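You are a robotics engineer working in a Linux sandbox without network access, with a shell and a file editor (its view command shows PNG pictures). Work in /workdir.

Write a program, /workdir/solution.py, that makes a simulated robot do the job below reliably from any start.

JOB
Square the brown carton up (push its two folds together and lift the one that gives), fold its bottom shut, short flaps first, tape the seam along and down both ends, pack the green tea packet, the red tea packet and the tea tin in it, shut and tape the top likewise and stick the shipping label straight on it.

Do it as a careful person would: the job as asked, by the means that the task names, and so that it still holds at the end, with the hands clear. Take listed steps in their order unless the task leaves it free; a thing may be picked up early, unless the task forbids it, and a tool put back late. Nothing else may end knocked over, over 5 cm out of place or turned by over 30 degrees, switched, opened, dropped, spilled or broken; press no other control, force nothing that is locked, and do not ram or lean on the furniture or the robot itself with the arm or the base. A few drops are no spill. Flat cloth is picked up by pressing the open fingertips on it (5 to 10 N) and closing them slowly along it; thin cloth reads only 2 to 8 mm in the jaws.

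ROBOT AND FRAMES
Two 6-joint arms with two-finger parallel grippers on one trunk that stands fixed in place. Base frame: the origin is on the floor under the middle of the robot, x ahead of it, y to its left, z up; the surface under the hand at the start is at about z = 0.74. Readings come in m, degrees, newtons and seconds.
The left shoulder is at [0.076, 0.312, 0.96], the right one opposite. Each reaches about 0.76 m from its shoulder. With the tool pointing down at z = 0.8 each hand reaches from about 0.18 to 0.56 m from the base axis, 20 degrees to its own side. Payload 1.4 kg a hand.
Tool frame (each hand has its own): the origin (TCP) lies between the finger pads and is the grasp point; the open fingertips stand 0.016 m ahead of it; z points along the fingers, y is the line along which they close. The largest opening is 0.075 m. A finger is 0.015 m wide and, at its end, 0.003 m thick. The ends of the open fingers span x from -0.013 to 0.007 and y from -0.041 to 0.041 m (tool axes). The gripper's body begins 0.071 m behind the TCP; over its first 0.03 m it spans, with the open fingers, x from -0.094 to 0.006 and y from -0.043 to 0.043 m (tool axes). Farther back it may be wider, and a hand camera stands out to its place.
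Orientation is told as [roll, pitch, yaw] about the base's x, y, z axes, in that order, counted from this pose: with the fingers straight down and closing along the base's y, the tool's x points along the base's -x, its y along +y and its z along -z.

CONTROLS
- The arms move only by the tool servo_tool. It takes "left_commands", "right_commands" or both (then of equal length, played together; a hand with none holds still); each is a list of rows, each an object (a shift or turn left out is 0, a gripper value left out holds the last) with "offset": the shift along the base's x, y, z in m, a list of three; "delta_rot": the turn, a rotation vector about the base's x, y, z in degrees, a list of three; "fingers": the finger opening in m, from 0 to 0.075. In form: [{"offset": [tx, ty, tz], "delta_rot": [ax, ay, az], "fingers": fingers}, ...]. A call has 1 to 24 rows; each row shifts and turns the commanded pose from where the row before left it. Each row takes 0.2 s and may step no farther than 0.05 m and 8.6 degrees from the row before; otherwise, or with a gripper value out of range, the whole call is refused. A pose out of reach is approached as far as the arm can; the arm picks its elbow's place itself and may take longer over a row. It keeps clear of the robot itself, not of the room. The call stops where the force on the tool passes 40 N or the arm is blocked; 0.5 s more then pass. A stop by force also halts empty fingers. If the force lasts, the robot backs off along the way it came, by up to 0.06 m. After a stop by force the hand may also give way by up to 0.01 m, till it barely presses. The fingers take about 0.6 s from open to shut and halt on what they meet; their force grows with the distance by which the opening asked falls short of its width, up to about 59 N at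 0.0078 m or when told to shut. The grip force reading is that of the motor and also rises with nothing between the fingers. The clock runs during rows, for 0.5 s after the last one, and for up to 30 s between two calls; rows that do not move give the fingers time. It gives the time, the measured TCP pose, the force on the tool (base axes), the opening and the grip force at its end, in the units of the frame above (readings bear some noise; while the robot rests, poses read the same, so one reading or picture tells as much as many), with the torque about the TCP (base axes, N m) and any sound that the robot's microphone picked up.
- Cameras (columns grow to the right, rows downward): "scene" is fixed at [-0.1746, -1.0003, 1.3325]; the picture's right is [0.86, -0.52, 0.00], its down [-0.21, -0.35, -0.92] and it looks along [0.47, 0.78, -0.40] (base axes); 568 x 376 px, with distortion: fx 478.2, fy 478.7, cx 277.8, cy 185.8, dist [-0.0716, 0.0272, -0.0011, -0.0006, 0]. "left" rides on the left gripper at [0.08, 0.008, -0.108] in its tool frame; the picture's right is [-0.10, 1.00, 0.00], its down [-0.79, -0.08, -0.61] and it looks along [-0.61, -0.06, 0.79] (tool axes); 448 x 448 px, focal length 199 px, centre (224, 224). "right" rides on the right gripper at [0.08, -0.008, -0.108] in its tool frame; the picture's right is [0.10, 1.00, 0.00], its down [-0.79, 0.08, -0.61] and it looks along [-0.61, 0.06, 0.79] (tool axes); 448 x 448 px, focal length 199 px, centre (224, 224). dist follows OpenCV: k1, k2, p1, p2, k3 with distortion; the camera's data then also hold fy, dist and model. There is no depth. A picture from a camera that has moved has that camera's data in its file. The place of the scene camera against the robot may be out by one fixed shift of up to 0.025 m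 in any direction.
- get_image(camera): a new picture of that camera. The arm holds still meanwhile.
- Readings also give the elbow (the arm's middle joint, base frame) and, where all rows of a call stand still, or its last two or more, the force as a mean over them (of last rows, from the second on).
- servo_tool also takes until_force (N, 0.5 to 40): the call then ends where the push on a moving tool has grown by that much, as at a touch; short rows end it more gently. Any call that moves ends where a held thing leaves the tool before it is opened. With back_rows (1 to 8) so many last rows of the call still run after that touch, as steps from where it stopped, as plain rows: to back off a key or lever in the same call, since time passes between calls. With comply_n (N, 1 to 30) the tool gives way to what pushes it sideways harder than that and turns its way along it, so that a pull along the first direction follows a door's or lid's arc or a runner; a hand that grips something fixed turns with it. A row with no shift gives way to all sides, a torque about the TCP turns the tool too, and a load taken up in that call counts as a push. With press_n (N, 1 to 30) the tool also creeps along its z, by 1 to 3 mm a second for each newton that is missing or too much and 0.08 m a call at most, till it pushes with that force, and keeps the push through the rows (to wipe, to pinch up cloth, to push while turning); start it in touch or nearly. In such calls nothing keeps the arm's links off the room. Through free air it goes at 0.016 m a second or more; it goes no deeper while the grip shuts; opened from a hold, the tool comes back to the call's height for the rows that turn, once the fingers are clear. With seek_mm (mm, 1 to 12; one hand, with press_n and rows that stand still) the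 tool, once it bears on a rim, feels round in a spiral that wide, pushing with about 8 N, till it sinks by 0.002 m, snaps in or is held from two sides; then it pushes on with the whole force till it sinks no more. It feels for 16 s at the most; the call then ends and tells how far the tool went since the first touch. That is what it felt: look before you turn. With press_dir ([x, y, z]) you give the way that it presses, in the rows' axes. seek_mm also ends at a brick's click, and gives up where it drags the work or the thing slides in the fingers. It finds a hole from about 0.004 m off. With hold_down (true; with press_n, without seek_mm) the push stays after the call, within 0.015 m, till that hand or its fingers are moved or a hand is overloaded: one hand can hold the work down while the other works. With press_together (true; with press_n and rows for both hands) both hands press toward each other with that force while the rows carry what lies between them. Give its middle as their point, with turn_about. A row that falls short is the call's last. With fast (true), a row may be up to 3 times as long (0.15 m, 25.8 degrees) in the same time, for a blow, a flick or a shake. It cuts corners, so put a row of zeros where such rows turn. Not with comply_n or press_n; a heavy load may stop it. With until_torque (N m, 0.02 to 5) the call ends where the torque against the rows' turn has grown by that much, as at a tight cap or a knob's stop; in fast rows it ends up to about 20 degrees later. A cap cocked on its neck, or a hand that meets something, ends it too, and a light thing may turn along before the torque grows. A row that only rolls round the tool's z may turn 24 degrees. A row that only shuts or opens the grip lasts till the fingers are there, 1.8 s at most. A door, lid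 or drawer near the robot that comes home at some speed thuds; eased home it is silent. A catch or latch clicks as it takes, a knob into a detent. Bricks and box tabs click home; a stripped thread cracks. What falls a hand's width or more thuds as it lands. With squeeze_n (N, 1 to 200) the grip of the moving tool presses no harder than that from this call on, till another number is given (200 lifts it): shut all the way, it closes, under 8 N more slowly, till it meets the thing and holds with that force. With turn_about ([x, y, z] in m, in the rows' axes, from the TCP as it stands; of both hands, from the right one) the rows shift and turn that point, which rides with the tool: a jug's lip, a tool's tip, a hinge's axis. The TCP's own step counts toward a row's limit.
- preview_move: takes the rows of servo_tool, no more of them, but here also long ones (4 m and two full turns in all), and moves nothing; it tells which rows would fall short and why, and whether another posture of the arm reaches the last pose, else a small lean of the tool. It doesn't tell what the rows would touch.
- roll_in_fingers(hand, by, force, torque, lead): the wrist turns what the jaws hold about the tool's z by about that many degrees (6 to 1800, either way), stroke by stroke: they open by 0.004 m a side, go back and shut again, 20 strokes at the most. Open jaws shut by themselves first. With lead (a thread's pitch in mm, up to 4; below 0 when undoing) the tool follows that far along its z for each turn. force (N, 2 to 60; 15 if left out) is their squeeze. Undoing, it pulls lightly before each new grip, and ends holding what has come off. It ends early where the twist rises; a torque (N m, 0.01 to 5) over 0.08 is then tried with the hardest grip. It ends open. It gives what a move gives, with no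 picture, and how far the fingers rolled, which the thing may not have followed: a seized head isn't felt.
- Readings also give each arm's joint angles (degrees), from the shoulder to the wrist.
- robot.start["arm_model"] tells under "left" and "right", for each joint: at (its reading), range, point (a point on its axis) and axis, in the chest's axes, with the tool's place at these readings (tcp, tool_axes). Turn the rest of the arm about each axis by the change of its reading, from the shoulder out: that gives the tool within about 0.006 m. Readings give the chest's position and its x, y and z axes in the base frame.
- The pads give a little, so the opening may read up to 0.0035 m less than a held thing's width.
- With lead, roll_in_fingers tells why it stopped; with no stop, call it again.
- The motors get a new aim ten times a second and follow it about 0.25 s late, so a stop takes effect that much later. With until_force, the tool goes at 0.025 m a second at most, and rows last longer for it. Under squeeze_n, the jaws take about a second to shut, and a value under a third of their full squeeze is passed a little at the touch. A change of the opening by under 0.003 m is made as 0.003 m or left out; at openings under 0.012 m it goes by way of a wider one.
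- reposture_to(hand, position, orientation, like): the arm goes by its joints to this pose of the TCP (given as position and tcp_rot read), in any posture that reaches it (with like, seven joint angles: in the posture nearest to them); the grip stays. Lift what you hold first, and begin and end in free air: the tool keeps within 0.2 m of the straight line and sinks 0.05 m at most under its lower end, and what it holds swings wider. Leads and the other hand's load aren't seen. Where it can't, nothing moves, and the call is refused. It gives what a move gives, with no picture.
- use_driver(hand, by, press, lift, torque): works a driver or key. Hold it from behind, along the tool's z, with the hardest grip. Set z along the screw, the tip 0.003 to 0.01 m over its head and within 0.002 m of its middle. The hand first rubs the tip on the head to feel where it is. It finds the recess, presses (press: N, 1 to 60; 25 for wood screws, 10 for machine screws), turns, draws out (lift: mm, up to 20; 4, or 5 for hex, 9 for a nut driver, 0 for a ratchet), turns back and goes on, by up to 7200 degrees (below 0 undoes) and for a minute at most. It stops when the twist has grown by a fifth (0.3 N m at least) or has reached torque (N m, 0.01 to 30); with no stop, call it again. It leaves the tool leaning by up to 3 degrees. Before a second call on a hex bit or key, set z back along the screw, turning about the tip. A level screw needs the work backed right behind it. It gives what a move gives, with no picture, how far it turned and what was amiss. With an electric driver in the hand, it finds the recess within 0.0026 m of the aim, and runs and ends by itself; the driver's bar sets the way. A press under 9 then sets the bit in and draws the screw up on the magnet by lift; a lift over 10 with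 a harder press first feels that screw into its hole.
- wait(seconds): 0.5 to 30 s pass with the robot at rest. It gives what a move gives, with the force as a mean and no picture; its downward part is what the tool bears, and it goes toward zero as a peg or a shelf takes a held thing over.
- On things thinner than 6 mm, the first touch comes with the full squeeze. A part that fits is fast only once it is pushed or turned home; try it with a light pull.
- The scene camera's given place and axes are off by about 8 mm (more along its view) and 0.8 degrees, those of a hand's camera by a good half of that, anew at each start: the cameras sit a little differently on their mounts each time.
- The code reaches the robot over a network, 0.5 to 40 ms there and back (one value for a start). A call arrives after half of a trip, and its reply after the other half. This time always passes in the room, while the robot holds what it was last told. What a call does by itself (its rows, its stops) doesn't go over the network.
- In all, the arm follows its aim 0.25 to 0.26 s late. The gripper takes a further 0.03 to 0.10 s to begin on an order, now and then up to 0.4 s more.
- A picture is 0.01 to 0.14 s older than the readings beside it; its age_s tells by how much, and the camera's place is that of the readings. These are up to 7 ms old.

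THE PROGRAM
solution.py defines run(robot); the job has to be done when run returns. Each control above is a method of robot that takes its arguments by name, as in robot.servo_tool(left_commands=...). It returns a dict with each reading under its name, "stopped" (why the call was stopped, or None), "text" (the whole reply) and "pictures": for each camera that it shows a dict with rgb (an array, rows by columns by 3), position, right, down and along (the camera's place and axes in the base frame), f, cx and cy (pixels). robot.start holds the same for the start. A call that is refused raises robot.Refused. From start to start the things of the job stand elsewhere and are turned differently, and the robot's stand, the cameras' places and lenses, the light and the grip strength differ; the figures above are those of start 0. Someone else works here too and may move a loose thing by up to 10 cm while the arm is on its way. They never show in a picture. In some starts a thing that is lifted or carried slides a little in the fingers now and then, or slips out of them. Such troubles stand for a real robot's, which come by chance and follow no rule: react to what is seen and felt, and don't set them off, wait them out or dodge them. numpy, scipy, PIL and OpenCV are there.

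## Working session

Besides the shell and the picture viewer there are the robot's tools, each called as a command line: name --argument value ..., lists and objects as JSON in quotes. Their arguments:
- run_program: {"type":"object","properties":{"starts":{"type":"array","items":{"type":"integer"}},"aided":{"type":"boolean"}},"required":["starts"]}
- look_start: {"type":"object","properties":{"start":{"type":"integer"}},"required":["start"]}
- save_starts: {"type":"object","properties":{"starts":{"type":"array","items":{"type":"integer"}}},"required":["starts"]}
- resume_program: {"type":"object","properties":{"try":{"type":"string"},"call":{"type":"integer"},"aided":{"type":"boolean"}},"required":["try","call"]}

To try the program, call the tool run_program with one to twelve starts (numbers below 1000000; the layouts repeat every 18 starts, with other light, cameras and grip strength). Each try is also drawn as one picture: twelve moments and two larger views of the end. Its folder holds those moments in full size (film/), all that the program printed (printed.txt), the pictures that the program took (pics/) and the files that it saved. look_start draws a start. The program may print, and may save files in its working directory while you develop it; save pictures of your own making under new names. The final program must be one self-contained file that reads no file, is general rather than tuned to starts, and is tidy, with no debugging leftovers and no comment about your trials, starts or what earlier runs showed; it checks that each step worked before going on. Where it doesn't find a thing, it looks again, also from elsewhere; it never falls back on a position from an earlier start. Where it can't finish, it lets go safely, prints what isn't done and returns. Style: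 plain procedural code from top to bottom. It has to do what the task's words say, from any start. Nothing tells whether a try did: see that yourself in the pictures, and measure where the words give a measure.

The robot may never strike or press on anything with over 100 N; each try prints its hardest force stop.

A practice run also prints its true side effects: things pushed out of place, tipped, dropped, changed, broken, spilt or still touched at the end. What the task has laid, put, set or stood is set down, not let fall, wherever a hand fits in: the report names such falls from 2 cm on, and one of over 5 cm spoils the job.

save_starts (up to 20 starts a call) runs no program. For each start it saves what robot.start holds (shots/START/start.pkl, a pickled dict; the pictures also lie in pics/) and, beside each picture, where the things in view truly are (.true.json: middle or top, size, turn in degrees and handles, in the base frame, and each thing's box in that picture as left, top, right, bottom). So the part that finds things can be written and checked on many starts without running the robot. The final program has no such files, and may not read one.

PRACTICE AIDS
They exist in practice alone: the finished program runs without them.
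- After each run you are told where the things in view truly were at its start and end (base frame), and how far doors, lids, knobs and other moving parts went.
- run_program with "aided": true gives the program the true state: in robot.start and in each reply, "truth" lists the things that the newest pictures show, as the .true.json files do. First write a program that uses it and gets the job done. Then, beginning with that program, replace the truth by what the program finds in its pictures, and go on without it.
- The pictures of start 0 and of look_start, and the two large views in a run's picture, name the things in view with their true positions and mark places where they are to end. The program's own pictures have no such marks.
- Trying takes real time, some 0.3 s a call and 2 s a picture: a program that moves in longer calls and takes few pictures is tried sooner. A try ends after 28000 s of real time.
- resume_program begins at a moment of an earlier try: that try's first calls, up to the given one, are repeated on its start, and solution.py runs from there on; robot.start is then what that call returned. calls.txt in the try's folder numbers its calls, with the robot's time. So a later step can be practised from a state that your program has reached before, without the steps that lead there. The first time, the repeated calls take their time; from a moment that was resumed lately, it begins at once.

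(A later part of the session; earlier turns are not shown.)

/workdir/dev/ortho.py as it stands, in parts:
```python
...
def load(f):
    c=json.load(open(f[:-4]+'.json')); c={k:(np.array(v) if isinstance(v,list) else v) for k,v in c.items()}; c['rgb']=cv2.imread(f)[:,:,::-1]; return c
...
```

```bash
cd /workdir; ls; ls dev runs; cat dev/kin.py; cat dev/lib.py
```

```text
dev
pics
runs
shots
solution.py
start0
dev:
__pycache__
job.py
kin.py
lg.sh
lib.py
mont.py
nt.sh
ortho.py
s1.py
s2.py
s3.py
s4.py
s5.py

runs:
002_start6
003_start0
004_start0
005_start0
006_start0
007_start0
008_start0
009_start0
010_start0
011_start0
012_start0
013_start0
014_start0
015_start0
016_start0
017_start0
018_start0
019_start0
020_start0
import numpy as np
from scipy.spatial.transform import Rotation as Rot
R0=np.diag([-1.,1,-1])
def rot(rpy): return Rot.from_euler('xyz',rpy,degrees=True).as_matrix()@R0
def rpy_of(R): return Rot.from_matrix(R@R0).as_euler('xyz',degrees=True)
def rv(v): return Rot.from_rotvec(np.asarray(v,float),degrees=True).as_matrix()
def unit(v):
    v=np.asarray(v,float); return v/np.linalg.norm(v)
def frame(z,x=None,y=None):
    z=unit(z)
    if x is not None:
        x=np.asarray(x,float); x=unit(x-z*(x@z)); y=np.cross(z,x)
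    else:
        y=np.asarray(y,float); y=unit(y-z*(y@z)); x=np.cross(y,z)
    return np.column_stack([x,y,z])
BASE={'left':np.array([0.06,0.3,0.96]),'right':np.array([0.06,-0.3,0.96])}
L1,L2,L3,L4,CR,SH=0.264,0.2523,0.074,0.1663,0.044,0.02
A2=13.77
LO=np.array([-148,-88,2,-88,2,-118.]); HI=np.array([173,118,175,88,178,118.])
def ik(h,p,R):
    """angles: yaw (ccw), shoulder, elbow, wrist pitch, wrist yaw, roll"""
    W=p-L4*R[:,2]-CR*R[:,0]-BASE[h]
    a=np.arctan2(W[1],W[0]); e=np.array([np.cos(a),np.sin(a),0]); n=np.array([-np.sin(a),np.cos(a),0])
    z=R[:,2]; s=np.arcsin(np.clip(z@n,-1,1))
    th=np.arctan2(z@e,z[2])%(2*np.pi)
    d=np.array([np.sin(th),np.cos(th)])
    P=np.array([W@e-SH,W[2]])-L3*d
    r=np.linalg.norm(P); c=(r*r-L1*L1-L2*L2)/(2*L1*L2)
    if abs(c)>1: return None
    b=np.arccos(c)
    q2=np.arctan2(P[0],P[1])-np.arctan2(L2*np.sin(b),L1+L2*np.cos(b))
    q3=np.degrees(b)+A2
    q4=np.degrees(th)-np.degrees(q2)-q3
    x0=np.cos(th)*e-np.sin(th)*np.array([0,0,1.])
    q6=np.degrees(np.arctan2(np.cross(x0,R[:,0])@z,x0@R[:,0]))
    return np.array([np.degrees(a),np.degrees(q2),q3,q4,90+np.degrees(s),q6])
def margin(h,p,R):
    q=ik(h,np.asarray(p,float),R)
    if q is None: return -99
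    lo=LO.copy(); lo[2]=25
    return float(min((q-lo).min(),(HI-q).min()))

def fk(h,q):
    """returns p,R and the 6x6 Jacobian (per radian)"""
    a,q2,q3,q4,q5,q6=np.radians(q)
    e=np.array([np.cos(a),np.sin(a),0]); n=np.array([-np.sin(a),np.cos(a),0]); Z=np.array([0,0,1.])
    d=lambda t: np.sin(t)*e+np.cos(t)*Z
    th=q2+q3+q4
    P2=BASE[h]+SH*e; P3=P2+L1*d(q2); P4=P3+L2*d(q2+q3-np.radians(A2)); W=P4+L3*d(th)
    s=q5-np.pi/2; z=np.cos(s)*d(th)+np.sin(s)*n; x0=d(th+np.pi/2)
    x=np.cos(q6)*x0+np.sin(q6)*np.cross(z,x0)
    p=W+L4*z+CR*x
    ax=[Z,n,n,n,np.cross(d(th),n),z]; pt=[BASE[h],P2,P3,P4,W,W]
    J=np.array([np.r_[np.cross(u,p-c),u] for u,c in zip(ax,pt)]).T
    return p,np.column_stack([x,np.cross(z,x),z]),J
import numpy as np, cv2, time, json, pickle
from kin import *
np.set_printoptions(precision=4,suppress=True,linewidth=200)
class S: pass
G=S()
def init(robot):
    G.robot=robot; G.last=robot.start; G.truth={}; G.log=open('log.txt','w',buffering=1); G.n=0; G.rec=open('rec.jsonl','w',buffering=1); G.notes=open('notes.txt','w',buffering=1)
    take(robot.start)
    G.cmd={h:pose(h) for h in ('left','right')}
    if robot.start.get('t',1)>0:
        import glob
        for f in sorted(glob.glob('/workdir/runs/*/rec.jsonl')):
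            for l in open(f):
                r=json.loads(l)
                if abs(r.get("t",-9)-robot.start["t"])<0.25 and np.allclose(r['position'],robot.start[r['h']+'_position'],atol=3e-4):
                    for h in r['cmd']: G.cmd[h]=(np.array(r['cmd'][h][0]),np.array(r['cmd'][h][1]))
                    G.resumed=f
        note('resumed',getattr(G,'resumed',None))
def log(*a): print(*a,file=G.log)
def take(r):
    if 'left_position' in r: G.last=r
    if r.get('truth'): G.truth={}
    for t in r.get('truth') or []:
        G.truth[t['name'].replace('brown carton ','')+(str(t.get('size',[0])[0]) if 0 else '')]=t
    return r
def pose(h): return np.array(G.last[h+'_position']),rot(G.last[h+'_tcp_rot'])
def force(h): return np.array(G.last[h+'_contact_force'])
def state(h):
    r=G.last
    return f"{h[0]} p={r[h+'_position']} r={r[h+'_tcp_rot']} F={r[h+'_contact_force']} g={r[h+'_finger_gap']}/{r[h+'_gripper_force']}"
def servo(**kw):
    r=take(G.robot.servo_tool(**kw)); G.n+=1
    return r
def rows_for(start,pts,ns):
    rows=[];p0,R0_=start
    for (p,R,g),n in zip(pts,ns):
        d=(p-p0)/n; w=Rot.from_matrix(R@R0_.T).as_rotvec(degrees=True)/n
        for k in range(n):
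            row=dict(offset=d.tolist(),delta_rot=w.tolist())
            if g is not None: row['fingers']=float(g)
            rows.append(row)
        p0,R0_=p,R
    return rows
def move(left=None,right=None,v=0.035,w=8,tag='',**kw):
    """each hand: list of (p,R,g) waypoints (None keeps)"""
    P={h:x if isinstance(x,list) else [x] for h,x in (('left',left),('right',right)) if x is not None}
    m=max(len(x) for x in P.values()); ns=[1]*m
    for h in P:
        cur=G.cmd[h]; out=[]
        for i in range(m):
            x=P[h][min(i,len(P[h])-1)]
            p=cur[0] if x[0] is None else np.array(x[0],float); R=cur[1] if len(x)<2 or x[1] is None else x[1]
            g=x[2] if len(x)>2 else None
            a=np.degrees(Rot.from_matrix(R@cur[1].T).magnitude())
            ns[i]=max(ns[i],int(np.ceil(max(np.linalg.norm(p-cur[0])/v,a/w)-1e-6)))
            if margin(h,p,R)<0: note('  !! out of range',h,p,rpy_of(R),ik(h,p,R)); raise RuntimeError('range')
            out.append((p,R,g)); cur=(p,R)
        P[h]=out
    rows={h:rows_for(G.cmd[h],P[h],ns) for h in P}
    N=sum(ns)
    for i in range(0,N,24):
        r=servo(**{h+'_commands':rows[h][i:i+24] for h in P},**kw)
        if r['stopped']: break
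    for h in P:
        G.cmd[h]=P[h][-1][:2] if not r['stopped'] else pose(h)
    for h in P:
        G.rec.write(json.dumps(dict(t=r['t'],cmd={k:[x.tolist() for x in G.cmd[k]] for k in G.cmd},n=G.n,h=h,tag=tag,cp=list(G.cmd[h][0]),cr=list(Rot.from_matrix(G.cmd[h][1]).as_rotvec()),stopped=r['stopped'],**{k:r[h+'_'+k] for k in ('position','tcp_rot','contact_force','wrist_torque','joint angles','finger_gap')}))+'\n')
        log(f"[{G.n}] {tag} t={r['t']} cmd={P[h][-1][0]}",state(h),(r['stopped'] or '')[:90],extra(r) if h==list(P)[-1] else '')
    return r
def extra(r):
    return ' | '.join(l[:150] for l in r['text'].split('\n') if not l.startswith(('t:','left_','right_','chest','left joints','right joints','stops so far','stopped in')))+' '+carton()
def pic(cam):
    r=take(G.robot.get_image(camera=cam)); G.n+=1
    log(f'[{G.n}] pic',cam)
    return r['pictures'][cam]
def carton():
    T=G.truth
    return ' '.join(f"{''.join(w[0] for w in k.split())}={T[k]['now']:.1f}" for k in sorted(T) if 'now' in T[k] and abs(T[k]['now'])>0.7 and k not in ('back wall','right wall'))+' C='+str([T.get('brown carton',{}).get(k) for k in ('centre','yaw','tilt')])

def tip(p,R,g=None): return (np.array(p,float)-R[:,2]*0.016,R,g)
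def tippos(h):
    p,R=pose(h); return p+R[:,2]*0.016
def rel(h,d=(0,0,0),g=None): return (G.cmd[h][0]+np.array(d,float),G.cmd[h][1],g)
def touch(h,d,f=6,tag='touch'):
    p0,R=G.cmd[h]; d=np.array(d,float)
    r=move(**{h:(p0+d,R)},until_force=f,v=0.005,tag=tag)
    if r['stopped']:
        u=unit(d); G.cmd[h]=(p0+u*((pose(h)[0]-p0)@u),R)
    return r

def err(h,p,R):
    pm,Rm=pose(h)
    return np.asarray(p)-pm,Rot.from_matrix(R@Rm.T).as_rotvec(degrees=True)
def corr(h,p,R,push=(0,0,0),k=0.9,free=None):
    e,w=err(h,p,R)
    if free is not None: e=e-free*(e@free)
    return (G.cmd[h][0]+k*e+np.asarray(push),rv(k*w)@G.cmd[h][1])
def note(*a): print(f'[{G.n}]',*a,file=G.notes)
def brief(h): return f"{h[0]} tip={tippos(h).round(4)} r={np.round(G.last[h+'_tcp_rot']).astype(int)} F={np.round(force(h)).astype(int)}"
def both(tag=''): note(tag,brief('left'),brief('right'),carton())
KQ=np.array([300,330,200,20,13,9.])
def loaded(h,p,R,F,at=0.016):
    """command that makes the tip at (p,R) push with F"""
    q=ik(h,p,R); J=fk(h,q)[2]; F=np.asarray(F,float)
    dq=J.T@np.r_[F,np.cross(R[:,2]*at,F)]/KQ
    return fk(h,q+np.degrees(dq))[:2]
def settle(**T):
    move(**{h:corr(h,*t[:2]) for h,t in T.items()})
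def look(h,P,d,x=None,dist=0.16):
    """tool pose whose camera sees P in its free view, looking along d"""
    R=frame(d,x=x); return (np.asarray(P,float)-R@np.array([0.045,0,dist-0.108]),R)
TH=22
TG=rv([0,-TH,0])@rot([0,0,180])     # tool axes in gun frame
ROLLER=np.array([0.216,-0.04,0.0])
def gunR(psi,al):
    t=rv([0,0,psi])@[1,0,0]; Z=np.array([0,0,1.]); a=np.radians(al)
    x=-t*np.cos(a)-Z*np.sin(a); y=-t*np.sin(a)+Z*np.cos(a)
    return np.column_stack([x,y,np.cross(x,y)])
def gun(P,psi,al):
    Rg=gunR(psi,al); return (np.array(P,float)-Rg@ROLLER,Rg@TG)
def rollerpos():
    p,R=pose('right'); return p+R@TG.T@ROLLER
def gunstate():
    Rg=pose('right')[1]@TG.T; T=G.truth.get('red tape gun',{})
    return f"roller={rollerpos().round(4)} al={np.degrees(np.arctan2(-Rg[2,0],Rg[2,1])):.1f} lean={np.degrees(np.arcsin(Rg[2,2])):.1f} F={force('right')} g={G.last['right_finger_gap']} T={T.get('centre')},{T.get('yaw')},{T.get('tilt')}"

def jpath(h,*T,start=None):
    """waypoints along straight lines in joint space"""
    q0=ik(h,*(start or G.cmd[h])); out=[]
    for t in T:
        q1=ik(h,np.array(t[0],float),t[1]); n=max(1,int(np.ceil(np.abs(q1-q0).max()/7)))
        out+=[fk(h,q0+(q1-q0)*(k+1)/n)[:2]+((t[2],) if len(t)>2 else ()) for k in range(n)]
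        q0=q1
    return out
def loadedat(h,p,R,F,P):
    q=ik(h,p,R); J=fk(h,q)[2]; F=np.asarray(F,float)
    dq=J.T@np.r_[F,np.cross(P-p,F)]/KQ
    return fk(h,q+np.degrees(dq))[:2]
def gunF(P,psi,al,F=(0,0,0),lean=0):
    Rg=rv(lean*(rv([0,0,psi])@[1,0,0]))@gunR(psi,al); P=np.array(P,float)
    return loadedat('right',P-Rg@ROLLER,Rg@TG,F,P)
X,Y,Z=np.eye(3)
def body_points(th):
    """carton frame (a=left, n=front->back, up); origin at the front wall's inner face centre"""
    t=np.radians(th); d=0.15*np.array([-np.cos(t),np.sin(t),0]); A=np.array([.105,0,0]); B=-A; U=np.array([0,0,1.])
    mids=dict(front=0*A,right=B+d/2,back=d,left=A+d/2); out={}
    nrm=dict(front=-Y,back=Y,right=np.array([-np.sin(t),-np.cos(t),0]),left=np.array([np.sin(t),np.cos(t),0]))
    for k,m in mids.items():
        out[(k+' wall' if k!='front' else 'brown carton','centre')]=m+0.0017*nrm[k]
        hz=0.0505 if k in('front','back') else 0.047
        out[(k+' top flap','pivot')]=m+0.0017*nrm[k]+hz*U; out[(k+' bottom flap','pivot')]=m+0.0017*nrm[k]-hz*U
    out[('right wall','pivot')]=B; out[('back wall','pivot')]=B+d; out[('left wall','pivot')]=A+d
    return out
def true_box():
    """centre, axes (a,n,up), wall angle"""
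    T=G.truth
    th=T['left wall']['now'] if 'left wall' in T else T['right wall']['now'] if 'right wall' in T else 180-T['back wall']['now']
    M=body_points(th); ks=[k for k in M if k[0] in T]
    P=np.array([M[k] for k in ks]); Q=np.array([T[k[0]][k[1]] for k in ks])
    R=Rot.align_vectors(Q-Q.mean(0),P-P.mean(0))[0].as_matrix(); o=Q.mean(0)-R@P.mean(0)
    return o+R@(M[('back wall','centre')]-[0,0.0017,0])/2,R,th
def boxnote(tag=''):
    try:
        c,R,th=true_box(); note(tag,'box',c.round(3),'a',R[:,0].round(2),'up',R[:,2].round(2),' '.join(f"{''.join(w[0] for w in k.split())}={t['now']:.0f}" for k,t in sorted(G.truth.items()) if 'flap' in k and abs(t['now'])>0.7),'th',th)
    except Exception as e: note(tag,'box?',e)
def hands(tag=''): note(tag,brief('left'),brief('right'))
def pause(s): take(G.robot.wait(seconds=s)); G.n+=1
def push(h,P,R,F,g=None):
    p,Rc=loaded(h,np.array(P,float)-0.016*R[:,2],R,F); return (p,Rc,g)
```

```bash
cd /workdir; cat dev/job.py; cat solution.py; cat dev/mont.py dev/nt.sh dev/lg.sh; cat dev/ortho.py
```

```text
from lib import *
def flat():
    pic('scene'); c,R,th=true_box(); return c,R[:,0]
def drag(target):
    c,a=flat(); yaw=np.degrees(np.arctan2(a[1],a[0]))-90
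    R=rot([0,-12,yaw]); R1=rot([0,-12,0])
    move(right=jpath('right',tip([*c[:2],0.80],R,0.075)))
    t=tip([*c[:2],0.77],R); move(right=t); settle(right=t)
    touch('right',[0,0,-0.03]); move(right=rel('right',[0,0,-0.002]))
    move(right=(G.cmd['right'][0]+[*(target-c[:2]),0],rv([0,0,-yaw])@G.cmd['right'][1]),v=0.015)
    move(right=rel('right',[0,0,0.06],0.0)); boxnote('dragged')
def open_up():
    for hr in (0.002,0.004,0.001):
        c,a=flat(); c[2]=0.742; A=c+0.18*a; C=c-0.18*a
        RL=rot([-35,-8,15]); RR=rot([0,-8,-15])
        move(left=jpath('left',tip(A+0.011*a+0.07*Z,RL,0.0)))
        move(right=tip(C-0.015*a+0.06*Z,RR,0.0))
        tl=tip(A+0.011*a+0.018*Z,RL);tr=tip(C-0.015*a+0.018*Z,RR)
        move(left=tl,right=tr); settle(left=tl,right=tr)
        touch('left',[0,0,-0.03]);touch('right',[0,0,-0.03])
        pl=pose('left')[0];pr=pose('right')[0]+[0,0,hr]; hands('touch')
        move(left=loaded('left',pl,RL,[0,0,-10]),right=(pr+[0,0,0.001],RR))
        for k in range(6):
            pr[1]=pose('right')[0][1]+0.01
            move(right=corr('right',pr,RR))
            if force('right')[1]<-4.5: break
        hands('pinch')
        z0=pr[2]; dz=G.cmd['right'][0][2]-pr[2]
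        for F in (5,10,15,20,25,30):
            pr[1]=pose('right')[0][1]; pr[2]=z0+0.0004*F
            p,R=loaded('right',pr,RR,[0,F,0])
            if F>5: dz+=0.7*(zz-pose('right')[0][2])
            zz=pr[2]
            r=move(left=loaded('left',pl,RL,[0,-F*0.7,-10]),right=(p+[0,0,dz],R))
            if F>10: both(F)
            if r['stopped'] or true_box()[2]>4: break
        if true_box()[2]>4: break
        move(left=(pose('left')[0]+[0,0.0,0.002],RL),right=(pose('right')[0]+[0,-0.005,-0.005],RR))
        move(left=rel('left',[0,0.01,0.0]),right=rel('right',[0,-0.015,0.0]))
        move(left=rel('left',[0,0,0.06]),right=rel('right',[0,0,0.06]))
    t0=tippos('right'); th0=np.radians(5.7)
    B=t0+0.15*np.array([0,np.cos(th0),-np.sin(th0)])
    def arc(a,F,R,r):
        t=np.radians(a); return push('right',B+r*np.array([0,-np.cos(t),np.sin(t)]),R,[0,F,0])
    for a,F in ((10,20),(15,14),(22,10),(30,8),(45,6),(60,4),(75,3),(90,3),(96,3)):
        move(left=loaded('left',pl,RL,[0,-F*0.7,-10]),right=arc(a,F,rot([a*0.33,-8,-15]),0.15-a*0.0002),v=0.02); boxnote(a)
    move(right=[arc(a,0,rot([30,-8,-15]),0.132) for a in (85,70,55,40)],v=0.015); boxnote('back')
    move(right=rel('right',[0,-0.02,0.04]))
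    return pl,RL
def crease(pl,RL):
    move(right=rel('right',[0,-0.07,0.03],0.06))
    move(left=(pl+0.003*Z,RL)); pl=pl-0.06*Y
    move(left=(pl+0.004*Z,RL),v=0.01); settle(left=(pl+0.003*Z,RL)); move(left=rel('left',[0,0,-0.006]))
    pic('scene'); c,Rb,th=true_box(); a=Rb[:,0]; boxnote('shifted'); hands()
    w=lambda t:-a*np.cos(np.radians(t))+Z*np.sin(np.radians(t))
    B=c-0.075*w(th)-0.105*a
    def low(t,out=0):
        R=rot([40,-15,-10]); n=-a*np.sin(np.radians(t))-Z*np.cos(np.radians(t))
        return B+0.117*w(t)+(0.0033+out)*n+0.03*R[:,1],R
    def top(t):
        R=rot([np.interp(t,[95,125],[40,5]),-15,-10])
        return B+0.15*w(t)+0.046*a+0.0033*Z-0.03*R[:,1],R
    p,R=low(th,0.012)
    move(right=[tip(p-0.05*R[:,2],R),tip(p,R)]); settle(right=tip(p,R))
    move(right=[push('right',*low(t),2.5*a) for t in (55,70,85)]+[push('right',*top(92),2.5*a-8*Z)],v=0.015); boxnote(92); hands()
    move(left=[(pl+0.01*Z+0.008*Y,RL),(pl+[0,0.01,0.18],RL),(pl+[0,0.06,0.22],RL)]); boxnote('left off')
    for t in (100,110,120,130,135):
        move(right=push('right',*top(t),np.interp(t,[90,110],[2.5,1])*a-8*Z),v=0.015); boxnote(t); hands()
    pause(30); pause(30); boxnote('held')
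    p,R=top(135)
    move(right=[push('right',top(t)[0],R,-3*Z) for t in (125,115,105,95)],v=0.01); boxnote('up')
    move(right=rel('right',[0,0,0.04],0.0)); boxnote('free')
    for k in range(2): pause(8); boxnote('free')
def clamp(h,a,phi,beta=55):
    s=1 if h=='left' else -1; b=np.radians(beta)
    return rv(phi*a)@frame(-s*np.cos(b)*a+np.sin(b)*np.cross(a,Z),x=-Z)
def tumble(ext,off,target,psi=88,F=5,skew=0.0):
    """ext: (near,far,down,up) extents about the centre; off: pinch point (forward,up) from the centre"""
    pic('scene'); c,Rb,th=true_box(); a=Rb[:,0]*np.sign(Rb[1,0]); a[2]=0; a=unit(a); f=np.cross(a,Z)
    P=c+off[0]*f+off[1]*Z; S=dict(left=1,right=-1)
    def both_at(P,a,phi,gap,F,turn=0):
        sk=rv(turn*a)@Z*skew
        return {h:push(h,P+S[h]*((0.108+gap)*a-sk),clamp(h,a,phi),-S[h]*F*a,0.0) for h in S}
    ok=lambda P,a,phi,gap:min(margin(h,*t[:2]) for h,t in both_at(P,a,phi,gap,0).items())>4
    p0=next(p for p in range(8,60,2) if ok(P,a,p,0.03) and ok(P,a,p,0))
    T=both_at(P+0.08*Z,a,p0+20,0.05,0)
    move(left=jpath('left',T['left']),right=jpath('right',T['right']))
    T=both_at(P,a,p0,0.025,0); move(**T); settle(**T); hands('beside')
    move(**both_at(P,a,p0,0.0,F),v=0.008); hands('pinched'); boxnote()
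    a1=rv([0,0,psi])@X; f1=np.cross(a1,Z)
    corners=np.array([[x-off[0],z-off[1]] for x in (-ext[0],ext[1]) for z in (-ext[2],ext[3])])
    def turned(d,v):
        d=np.radians(d); return np.array([v[0]*np.cos(d)+v[1]*np.sin(d),-v[0]*np.sin(d)+v[1]*np.cos(d)])
    height=lambda d:0.74-min(turned(d,k)[1] for k in corners)
    Q=np.array([*target,0])+turned(90,off)[0]*f1
    p1=next(p for p in range(p0+90,p0,-2) if ok(Q+(height(p-p0)+0.02)*Z,a1,p,0)); D=p1-p0; note('phi',p0,p1)
    edge=corners[2]; land=Q+(turned(90,edge)[0]-turned(D,edge)[0])*f1
    W=[both_at(P+0.02*Z,a,p0,0,F)]
    for k in np.linspace(0,1,9)[1:]:
        p=P+(land-P)*k; p[2]=height(D*k)+0.02
        W.append(both_at(p,unit(a+(a1-a)*k),p0+D*k,0,F,D*k))
    move(**{h:[w[h] for w in W] for h in S},v=0.012,w=4); hands('turned'); boxnote(); pic('scene')
    W=[both_at(Q+(turned(90,edge)[0]-turned(d,edge)[0])*f1+height(d)*Z,a1,p1,0,F,d) for d in np.linspace(D,90,4)]
    move(**{h:[w[h] for w in W] for h in S},v=0.006); hands('down'); boxnote(); pic('scene')
    E=Q+height(90)*Z
    move(**both_at(E,a1,p1,0.025,0,90),v=0.008); boxnote('let go')
    move(**both_at(E+0.1*Z,a1,p1-25,0.06,0,90)); pic('scene'); boxnote()
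import sys; sys.path.insert(0,'/workdir/dev')
from job import *
def run(robot):
    init(robot)
    crease(np.array([0.4296,-0.0128,0.7454])-0.016*rot([-35,-8,15])[:,2],rot([-35,-8,15]))
    note('TUMBLE')
    tumble((0.128,0.128,0.078,0.078),(0,0.03),(0.44,-0.18),skew=0.005)
import sys,cv2,glob,numpy as np,os
# mont.py run pattern [cols] [scale] [x0 y0 x1 y1] ; pattern may be comma list of indexes
run=sorted(glob.glob(f'/workdir/runs/{sys.argv[1]}*'))[-1]
fs=[]
for pat in sys.argv[2].split(','):
    fs+=sorted(glob.glob(f'{run}/{pat}' if '/' in pat or pat.endswith('g') else f'{run}/pics/{pat}*.png'))
cols=int(sys.argv[3]) if len(sys.argv)>3 else 3
sc=float(sys.argv[4]) if len(sys.argv)>4 else 1
ims=[]
for f in fs:
    im=cv2.imread(f)
    if len(sys.argv)>5:
        x0,y0,x1,y1=map(int,sys.argv[5:9]); im=im[y0:y1,x0:x1]
    im=cv2.resize(im,None,fx=sc,fy=sc,interpolation=cv2.INTER_CUBIC if sc>1 else cv2.INTER_AREA)
    cv2.putText(im,os.path.basename(f)[:-4],(3,14),0,0.5,(0,255,255),1)
    ims.append(im)
H=max(i.shape[0] for i in ims);W=max(i.shape[1] for i in ims)
rows=(len(ims)+cols-1)//cols
M=np.zeros((rows*H,cols*W,3),np.uint8)
for k,i in enumerate(ims): M[k//cols*H:k//cols*H+i.shape[0],k%cols*W:k%cols*W+i.shape[1]]=i
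cv2.imwrite('/workdir/pics/a.png',M); print(len(ims),M.shape)
#!/bin/bash
f=$(ls -d /workdir/runs/$1* | tail -1)/notes.txt
sed -E 's/, /,/g; s/  +/ /g; s/\[ /[/g' $f | sed -n "${2:-1},${3:-9999}p" | cut -c1-${W:-220}
#!/bin/bash
# lg.sh run [from] [to]
f=$(ls -d /workdir/runs/$1* | tail -1)/log.txt
sed -E 's/cmd=\[[^]]*\] //; s/ g=0\.0\/[0-9.]*//; s/stopped in row ([0-9]+) \((l|r)[a-z]* hand\): the force on the tool changed by as much as was asked; the c?/TOUCH/; s/, /,/g; s/  +/ /g' $f | grep -v '] pic' | sed -n "${2:-1},${3:-9999}p" | cut -c1-${W:-200}
import numpy as np,cv2,json
def load(f):
    c=json.load(open(f[:-4]+'.json')); c={k:(np.array(v) if isinstance(v,list) else v) for k,v in c.items()}; c['rgb']=cv2.imread(f)[:,:,::-1]; return c
def proj(c,P):
    d=np.asarray(P,float)-c['position']; z=d@c['along']; x=d@c['right']/z; y=d@c['down']/z
    if 'dist' in c:
        k1,k2,p1,p2,k3=c['dist']; r=x*x+y*y; s=1+k1*r+k2*r*r
        x,y=x*s+2*p1*x*y+p2*(r+2*x*x),y*s+p1*(r+2*y*y)+2*p2*x*y
    return np.stack([c['f']*x+c['cx'],c.get('fy',c['f'])*y+c['cy']],-1)
def ortho(c,o,u,v,w,h,res):
    a,b=np.meshgrid((np.arange(int(w/res))+.5)*res-w/2,h/2-(np.arange(int(h/res))+.5)*res)
    px=proj(c,np.array(o)+a[...,None]*u+b[...,None]*v).astype(np.float32)-0.5
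    return cv2.remap(np.ascontiguousarray(c['rgb'][:,:,::-1]),px[...,0],px[...,1],cv2.INTER_CUBIC)
```

View /workdir/start0/pics/000_scene.png

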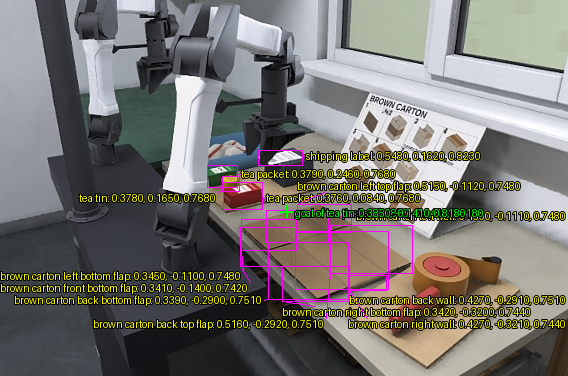

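```bash
cd /workdir; ls runs/020_start0 runs/020_start0/film; tail -40 runs/020_start0/calls.txt | cut -c1-160; cat shots/0/pics/*scene*.true.json | python3 -c "
import json,sys
d=json.load(sys.stdin)
for t in (d if isinstance(d,list) else d.get('things',d)): print(json.dumps(t)[:420])"
```

```text
runs/020_start0:
calls.txt
film
film.png
log.txt
notes.txt
pics
printed.txt
rec.jsonl
solution.py

runs/020_start0/film:
00_47s.png
01_52s.png
02_53s.png
03_58s.png
04_64s.png
05_96s.png
06_126s.png
07_139s.png
08_148s.png
09_148s.png
10_157s.png
11_157s.png
24 27.2 s servo_tool
25 27.9 s servo_tool
26 28.6 s servo_tool
27 29.3 s servo_tool
28 30.0 s servo_tool
29 30.7 s servo_tool
30 31.6 s servo_tool
31 32.6 s servo_tool
32 33.5 s servo_tool
33 34.4 s servo_tool
34 35.3 s servo_tool
35 43.8 s wait
36 46.8 s servo_tool
37 47.8 s servo_tool
38 48.9 s servo_tool
39 49.6 s servo_tool
40 51.5 s servo_tool
41 52.2 s servo_tool
42 52.9 s servo_tool
43 53.0 s get_image
44 54.4 s servo_tool
45 55.3 s servo_tool
46 58.0 s servo_tool
47 59.5 s servo_tool
48 60.9 s servo_tool
49 61.8 s servo_tool
50 62.8 s servo_tool
51 63.9 s servo_tool
52 65.2 s servo_tool
53 95.8 s wait
54 126.3 s wait
55 129.2 s servo_tool
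56 130.6 s servo_tool
57 139.1 s wait
58 147.6 s wait
59 147.7 s get_image
60 151.4 s servo_tool
61 152.9 s servo_tool
62 154.0 s servo_tool
63 156.6 s servo_tool
{"name": "brown carton", "centre": [0.43, -0.141, 0.742], "size": [0.21, 0.101, 0.004], "yaw": -91.0, "tilt": 0, "foot_top_z": [0.74, 0.743]}
{"name": "tea packet", "centre": [0.379, 0.246, 0.768], "size": [0.052, 0.095, 0.04], "yaw": -91.0, "tilt": 0, "foot_top_z": [0.748, 0.788], "box": [207, 165, 237, 187]}
{"name": "brown carton inside", "top": [0.385, -0.141, 0.818], "size": [0.198, 0.138], "yaw": -91.0}
{"name": "tea packet", "centre": [0.376, 0.084, 0.768], "size": [0.052, 0.095, 0.04], "yaw": -91.0, "tilt": 0, "foot_top_z": [0.748, 0.788], "box": [223, 182, 262, 209]}
{"name": "tea tin", "centre": [0.378, 0.165, 0.768], "size": [0.05, 0.05, 0.041], "yaw": -91.0, "tilt": 0, "foot_top_z": [0.748, 0.789], "box": [222, 176, 239, 191]}
{"name": "shipping label", "centre": [0.548, 0.162, 0.823], "size": [0.076, 0.114, 0.0], "yaw": -91.0, "tilt": 0, "foot_top_z": [0.822, 0.824], "box": [258, 150, 302, 165]}
{"name": "brown carton left bottom flap", "centre": [0.345, -0.11, 0.748], "handles": [[0.315, -0.133, 0.749]], "moves": "turns", "axis": [-0.02, -1.0, 0.03], "pivot": [0.384, -0.11, 0.748], "now": 0.0, "shut_open": [90.0, 0.0], "box": [241, 219, 296, 250]}
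{"name": "brown carton front bottom flap", "centre": [0.341, -0.14, 0.742], "handles": [[0.312, -0.105, 0.742]], "moves": "turns", "axis": [0.02, 1.0, 0.0], "pivot": [0.379, -0.14, 0.742], "now": 0.0, "shut_open": [90.0, 0.0], "box": [240, 227, 291, 266]}
{"name": "brown carton left wall", "centre": [0.43, -0.111, 0.748], "moves": "turns", "axis": [-1.0, 0.02, 0.0], "pivot": [0.429, -0.186, 0.749], "now": 2.0, "shut_open": [90.0, 0.0], "box": [266, 210, 328, 242]}
{"name": "brown carton back bottom flap", "centre": [0.339, -0.29, 0.751], "handles": [[0.308, -0.323, 0.751]], "moves": "turns", "axis": [-0.02, -1.0, 0.0], "pivot": [0.377, -0.29, 0.751], "now": 0.0, "shut_open": [90.0, 0.0], "box": [268, 242, 348, 299]}
{"name": "brown carton left top flap", "centre": [0.515, -0.112, 0.748], "handles": [[0.545, -0.113, 0.748]], "moves": "turns", "axis": [0.02, 1.0, -0.03], "pivot": [0.477, -0.112, 0.748], "now": 0.0, "shut_open": [90.0, 0.0], "box": [297, 204, 351, 232]}
{"name": "brown carton back wall", "centre": [0.427, -0.291, 0.751], "moves": "turns", "axis": [-1.0, 0.02, 0.0], "pivot": [0.426, -0.396, 0.749], "now": 178.0, "shut_open": [90.0, 0.0], "box": [295, 231, 388, 289]}
{"name": "brown carton right bottom flap", "centre": [0.342, -0.32, 0.744], "handles": [[0.313, -0.295, 0.744]], "moves": "turns", "axis": [0.02, 1.0, -0.03], "pivot": [0.38, -0.32, 0.744], "now": -0.0, "shut_open": [90.0, 0.0], "box": [282, 266, 349, 301]}
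{"name": "brown carton front top flap", "centre": [0.519, -0.143, 0.742], "handles": [[0.548, -0.143, 0.742]], "moves": "turns", "axis": [-0.02, -1.0, 0.0], "pivot": [0.48, -0.142, 0.742], "now": 0.0, "shut_open": [90.0, 0.0]}
{"name": "brown carton right wall", "centre": [0.427, -0.321, 0.744], "moves": "turns", "axis": [-1.0, 0.02, 0.0], "pivot": [0.428, -0.246, 0.743], "now": 2.0, "shut_open": [90.0, 0.0], "box": [349, 275, 386, 290]}
{"name": "brown carton back top flap", "centre": [0.516, -0.292, 0.751], "handles": [[0.546, -0.293, 0.751]], "moves": "turns", "axis": [0.02, 1.0, 0.0], "pivot": [0.478, -0.292, 0.751], "now": 0.0, "shut_open": [90.0, 0.0], "box": [330, 225, 412, 273]}
```

```bash
cd /workdir; for r in runs/01[0-7]* runs/00*; do echo $r $(ls $r/pics | grep -c png) $(ls $r/pics | grep png | sed 's/.png//' | tr '\n' ' ' | cut -c1-300); done; ls pics
```

```text
runs/010_start0 2 011_scene 029_scene
runs/011_start0 6 040_scene 046_scene 053_scene 060_scene 067_scene 070_scene
runs/012_start0 15 000_left 000_right 000_scene 002_right 005_right 009_right 014_right 015_scene 019_left 020_scene 022_left 023_scene 025_left 026_scene 027_right
runs/013_start0 11 000_left 000_right 000_scene 004_right 005_scene 008_right 011_right 014_right 015_scene 018_right 019_scene
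runs/014_start0 3 021_right 022_scene 026_left
runs/015_start0 4 025_scene 030_scene 033_scene 035_scene
runs/016_start0 6 025_scene 028_scene 031_scene 034_scene 037_scene 040_scene
runs/017_start0 6 027_scene 032_scene 040_scene 045_scene 053_scene 058_scene
runs/002_start6 3 000_left 000_right 000_scene
runs/003_start0 11 000_left 000_right 000_scene 005_right 007_right 009_right 012_right 013_scene 015_left 017_left 018_scene
runs/004_start0 11 000_left 000_right 000_scene 031_right 033_right 036_right 039_right 042_right 046_right 048_right 052_right
runs/005_start0 9 000_left 000_right 000_scene 005_scene 006_left 007_right 014_scene 022_scene 025_scene
runs/006_start0 11 000_left 000_right 000_scene 007_scene 008_right 014_scene 015_left 016_right 021_scene 029_scene 032_scene
runs/007_start0 21 000_left 000_right 000_scene 008_scene 016_left 017_right 027_left 028_right 029_scene 032_scene 040_left 041_right 051_left 052_right 053_scene 056_scene 064_left 065_right 069_left 070_right 071_scene
runs/008_start0 21 011_scene 024_left 025_right 031_left 032_right 037_scene 049_left 050_right 056_left 057_right 061_scene 073_left 074_right 080_left 081_right 085_scene 097_left 098_right 104_left 105_right 109_scene
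runs/009_start0 7 000_left 000_right 000_scene 003_left 006_left 009_left 013_left
a.png
b.png
m0.png
m1.png
r0.png
s0.png
```

```bash
cd /workdir; python3 dev/mont.py 012 '0[0-2]?_left,0[0-2][1-9]_right' 4 1 && cp pics/a.png pics/b.png; python3 dev/mont.py 014 '02?_' 3 1.3
```

```text
9 (1344, 1792, 3)
3 (582, 2214, 3)
```

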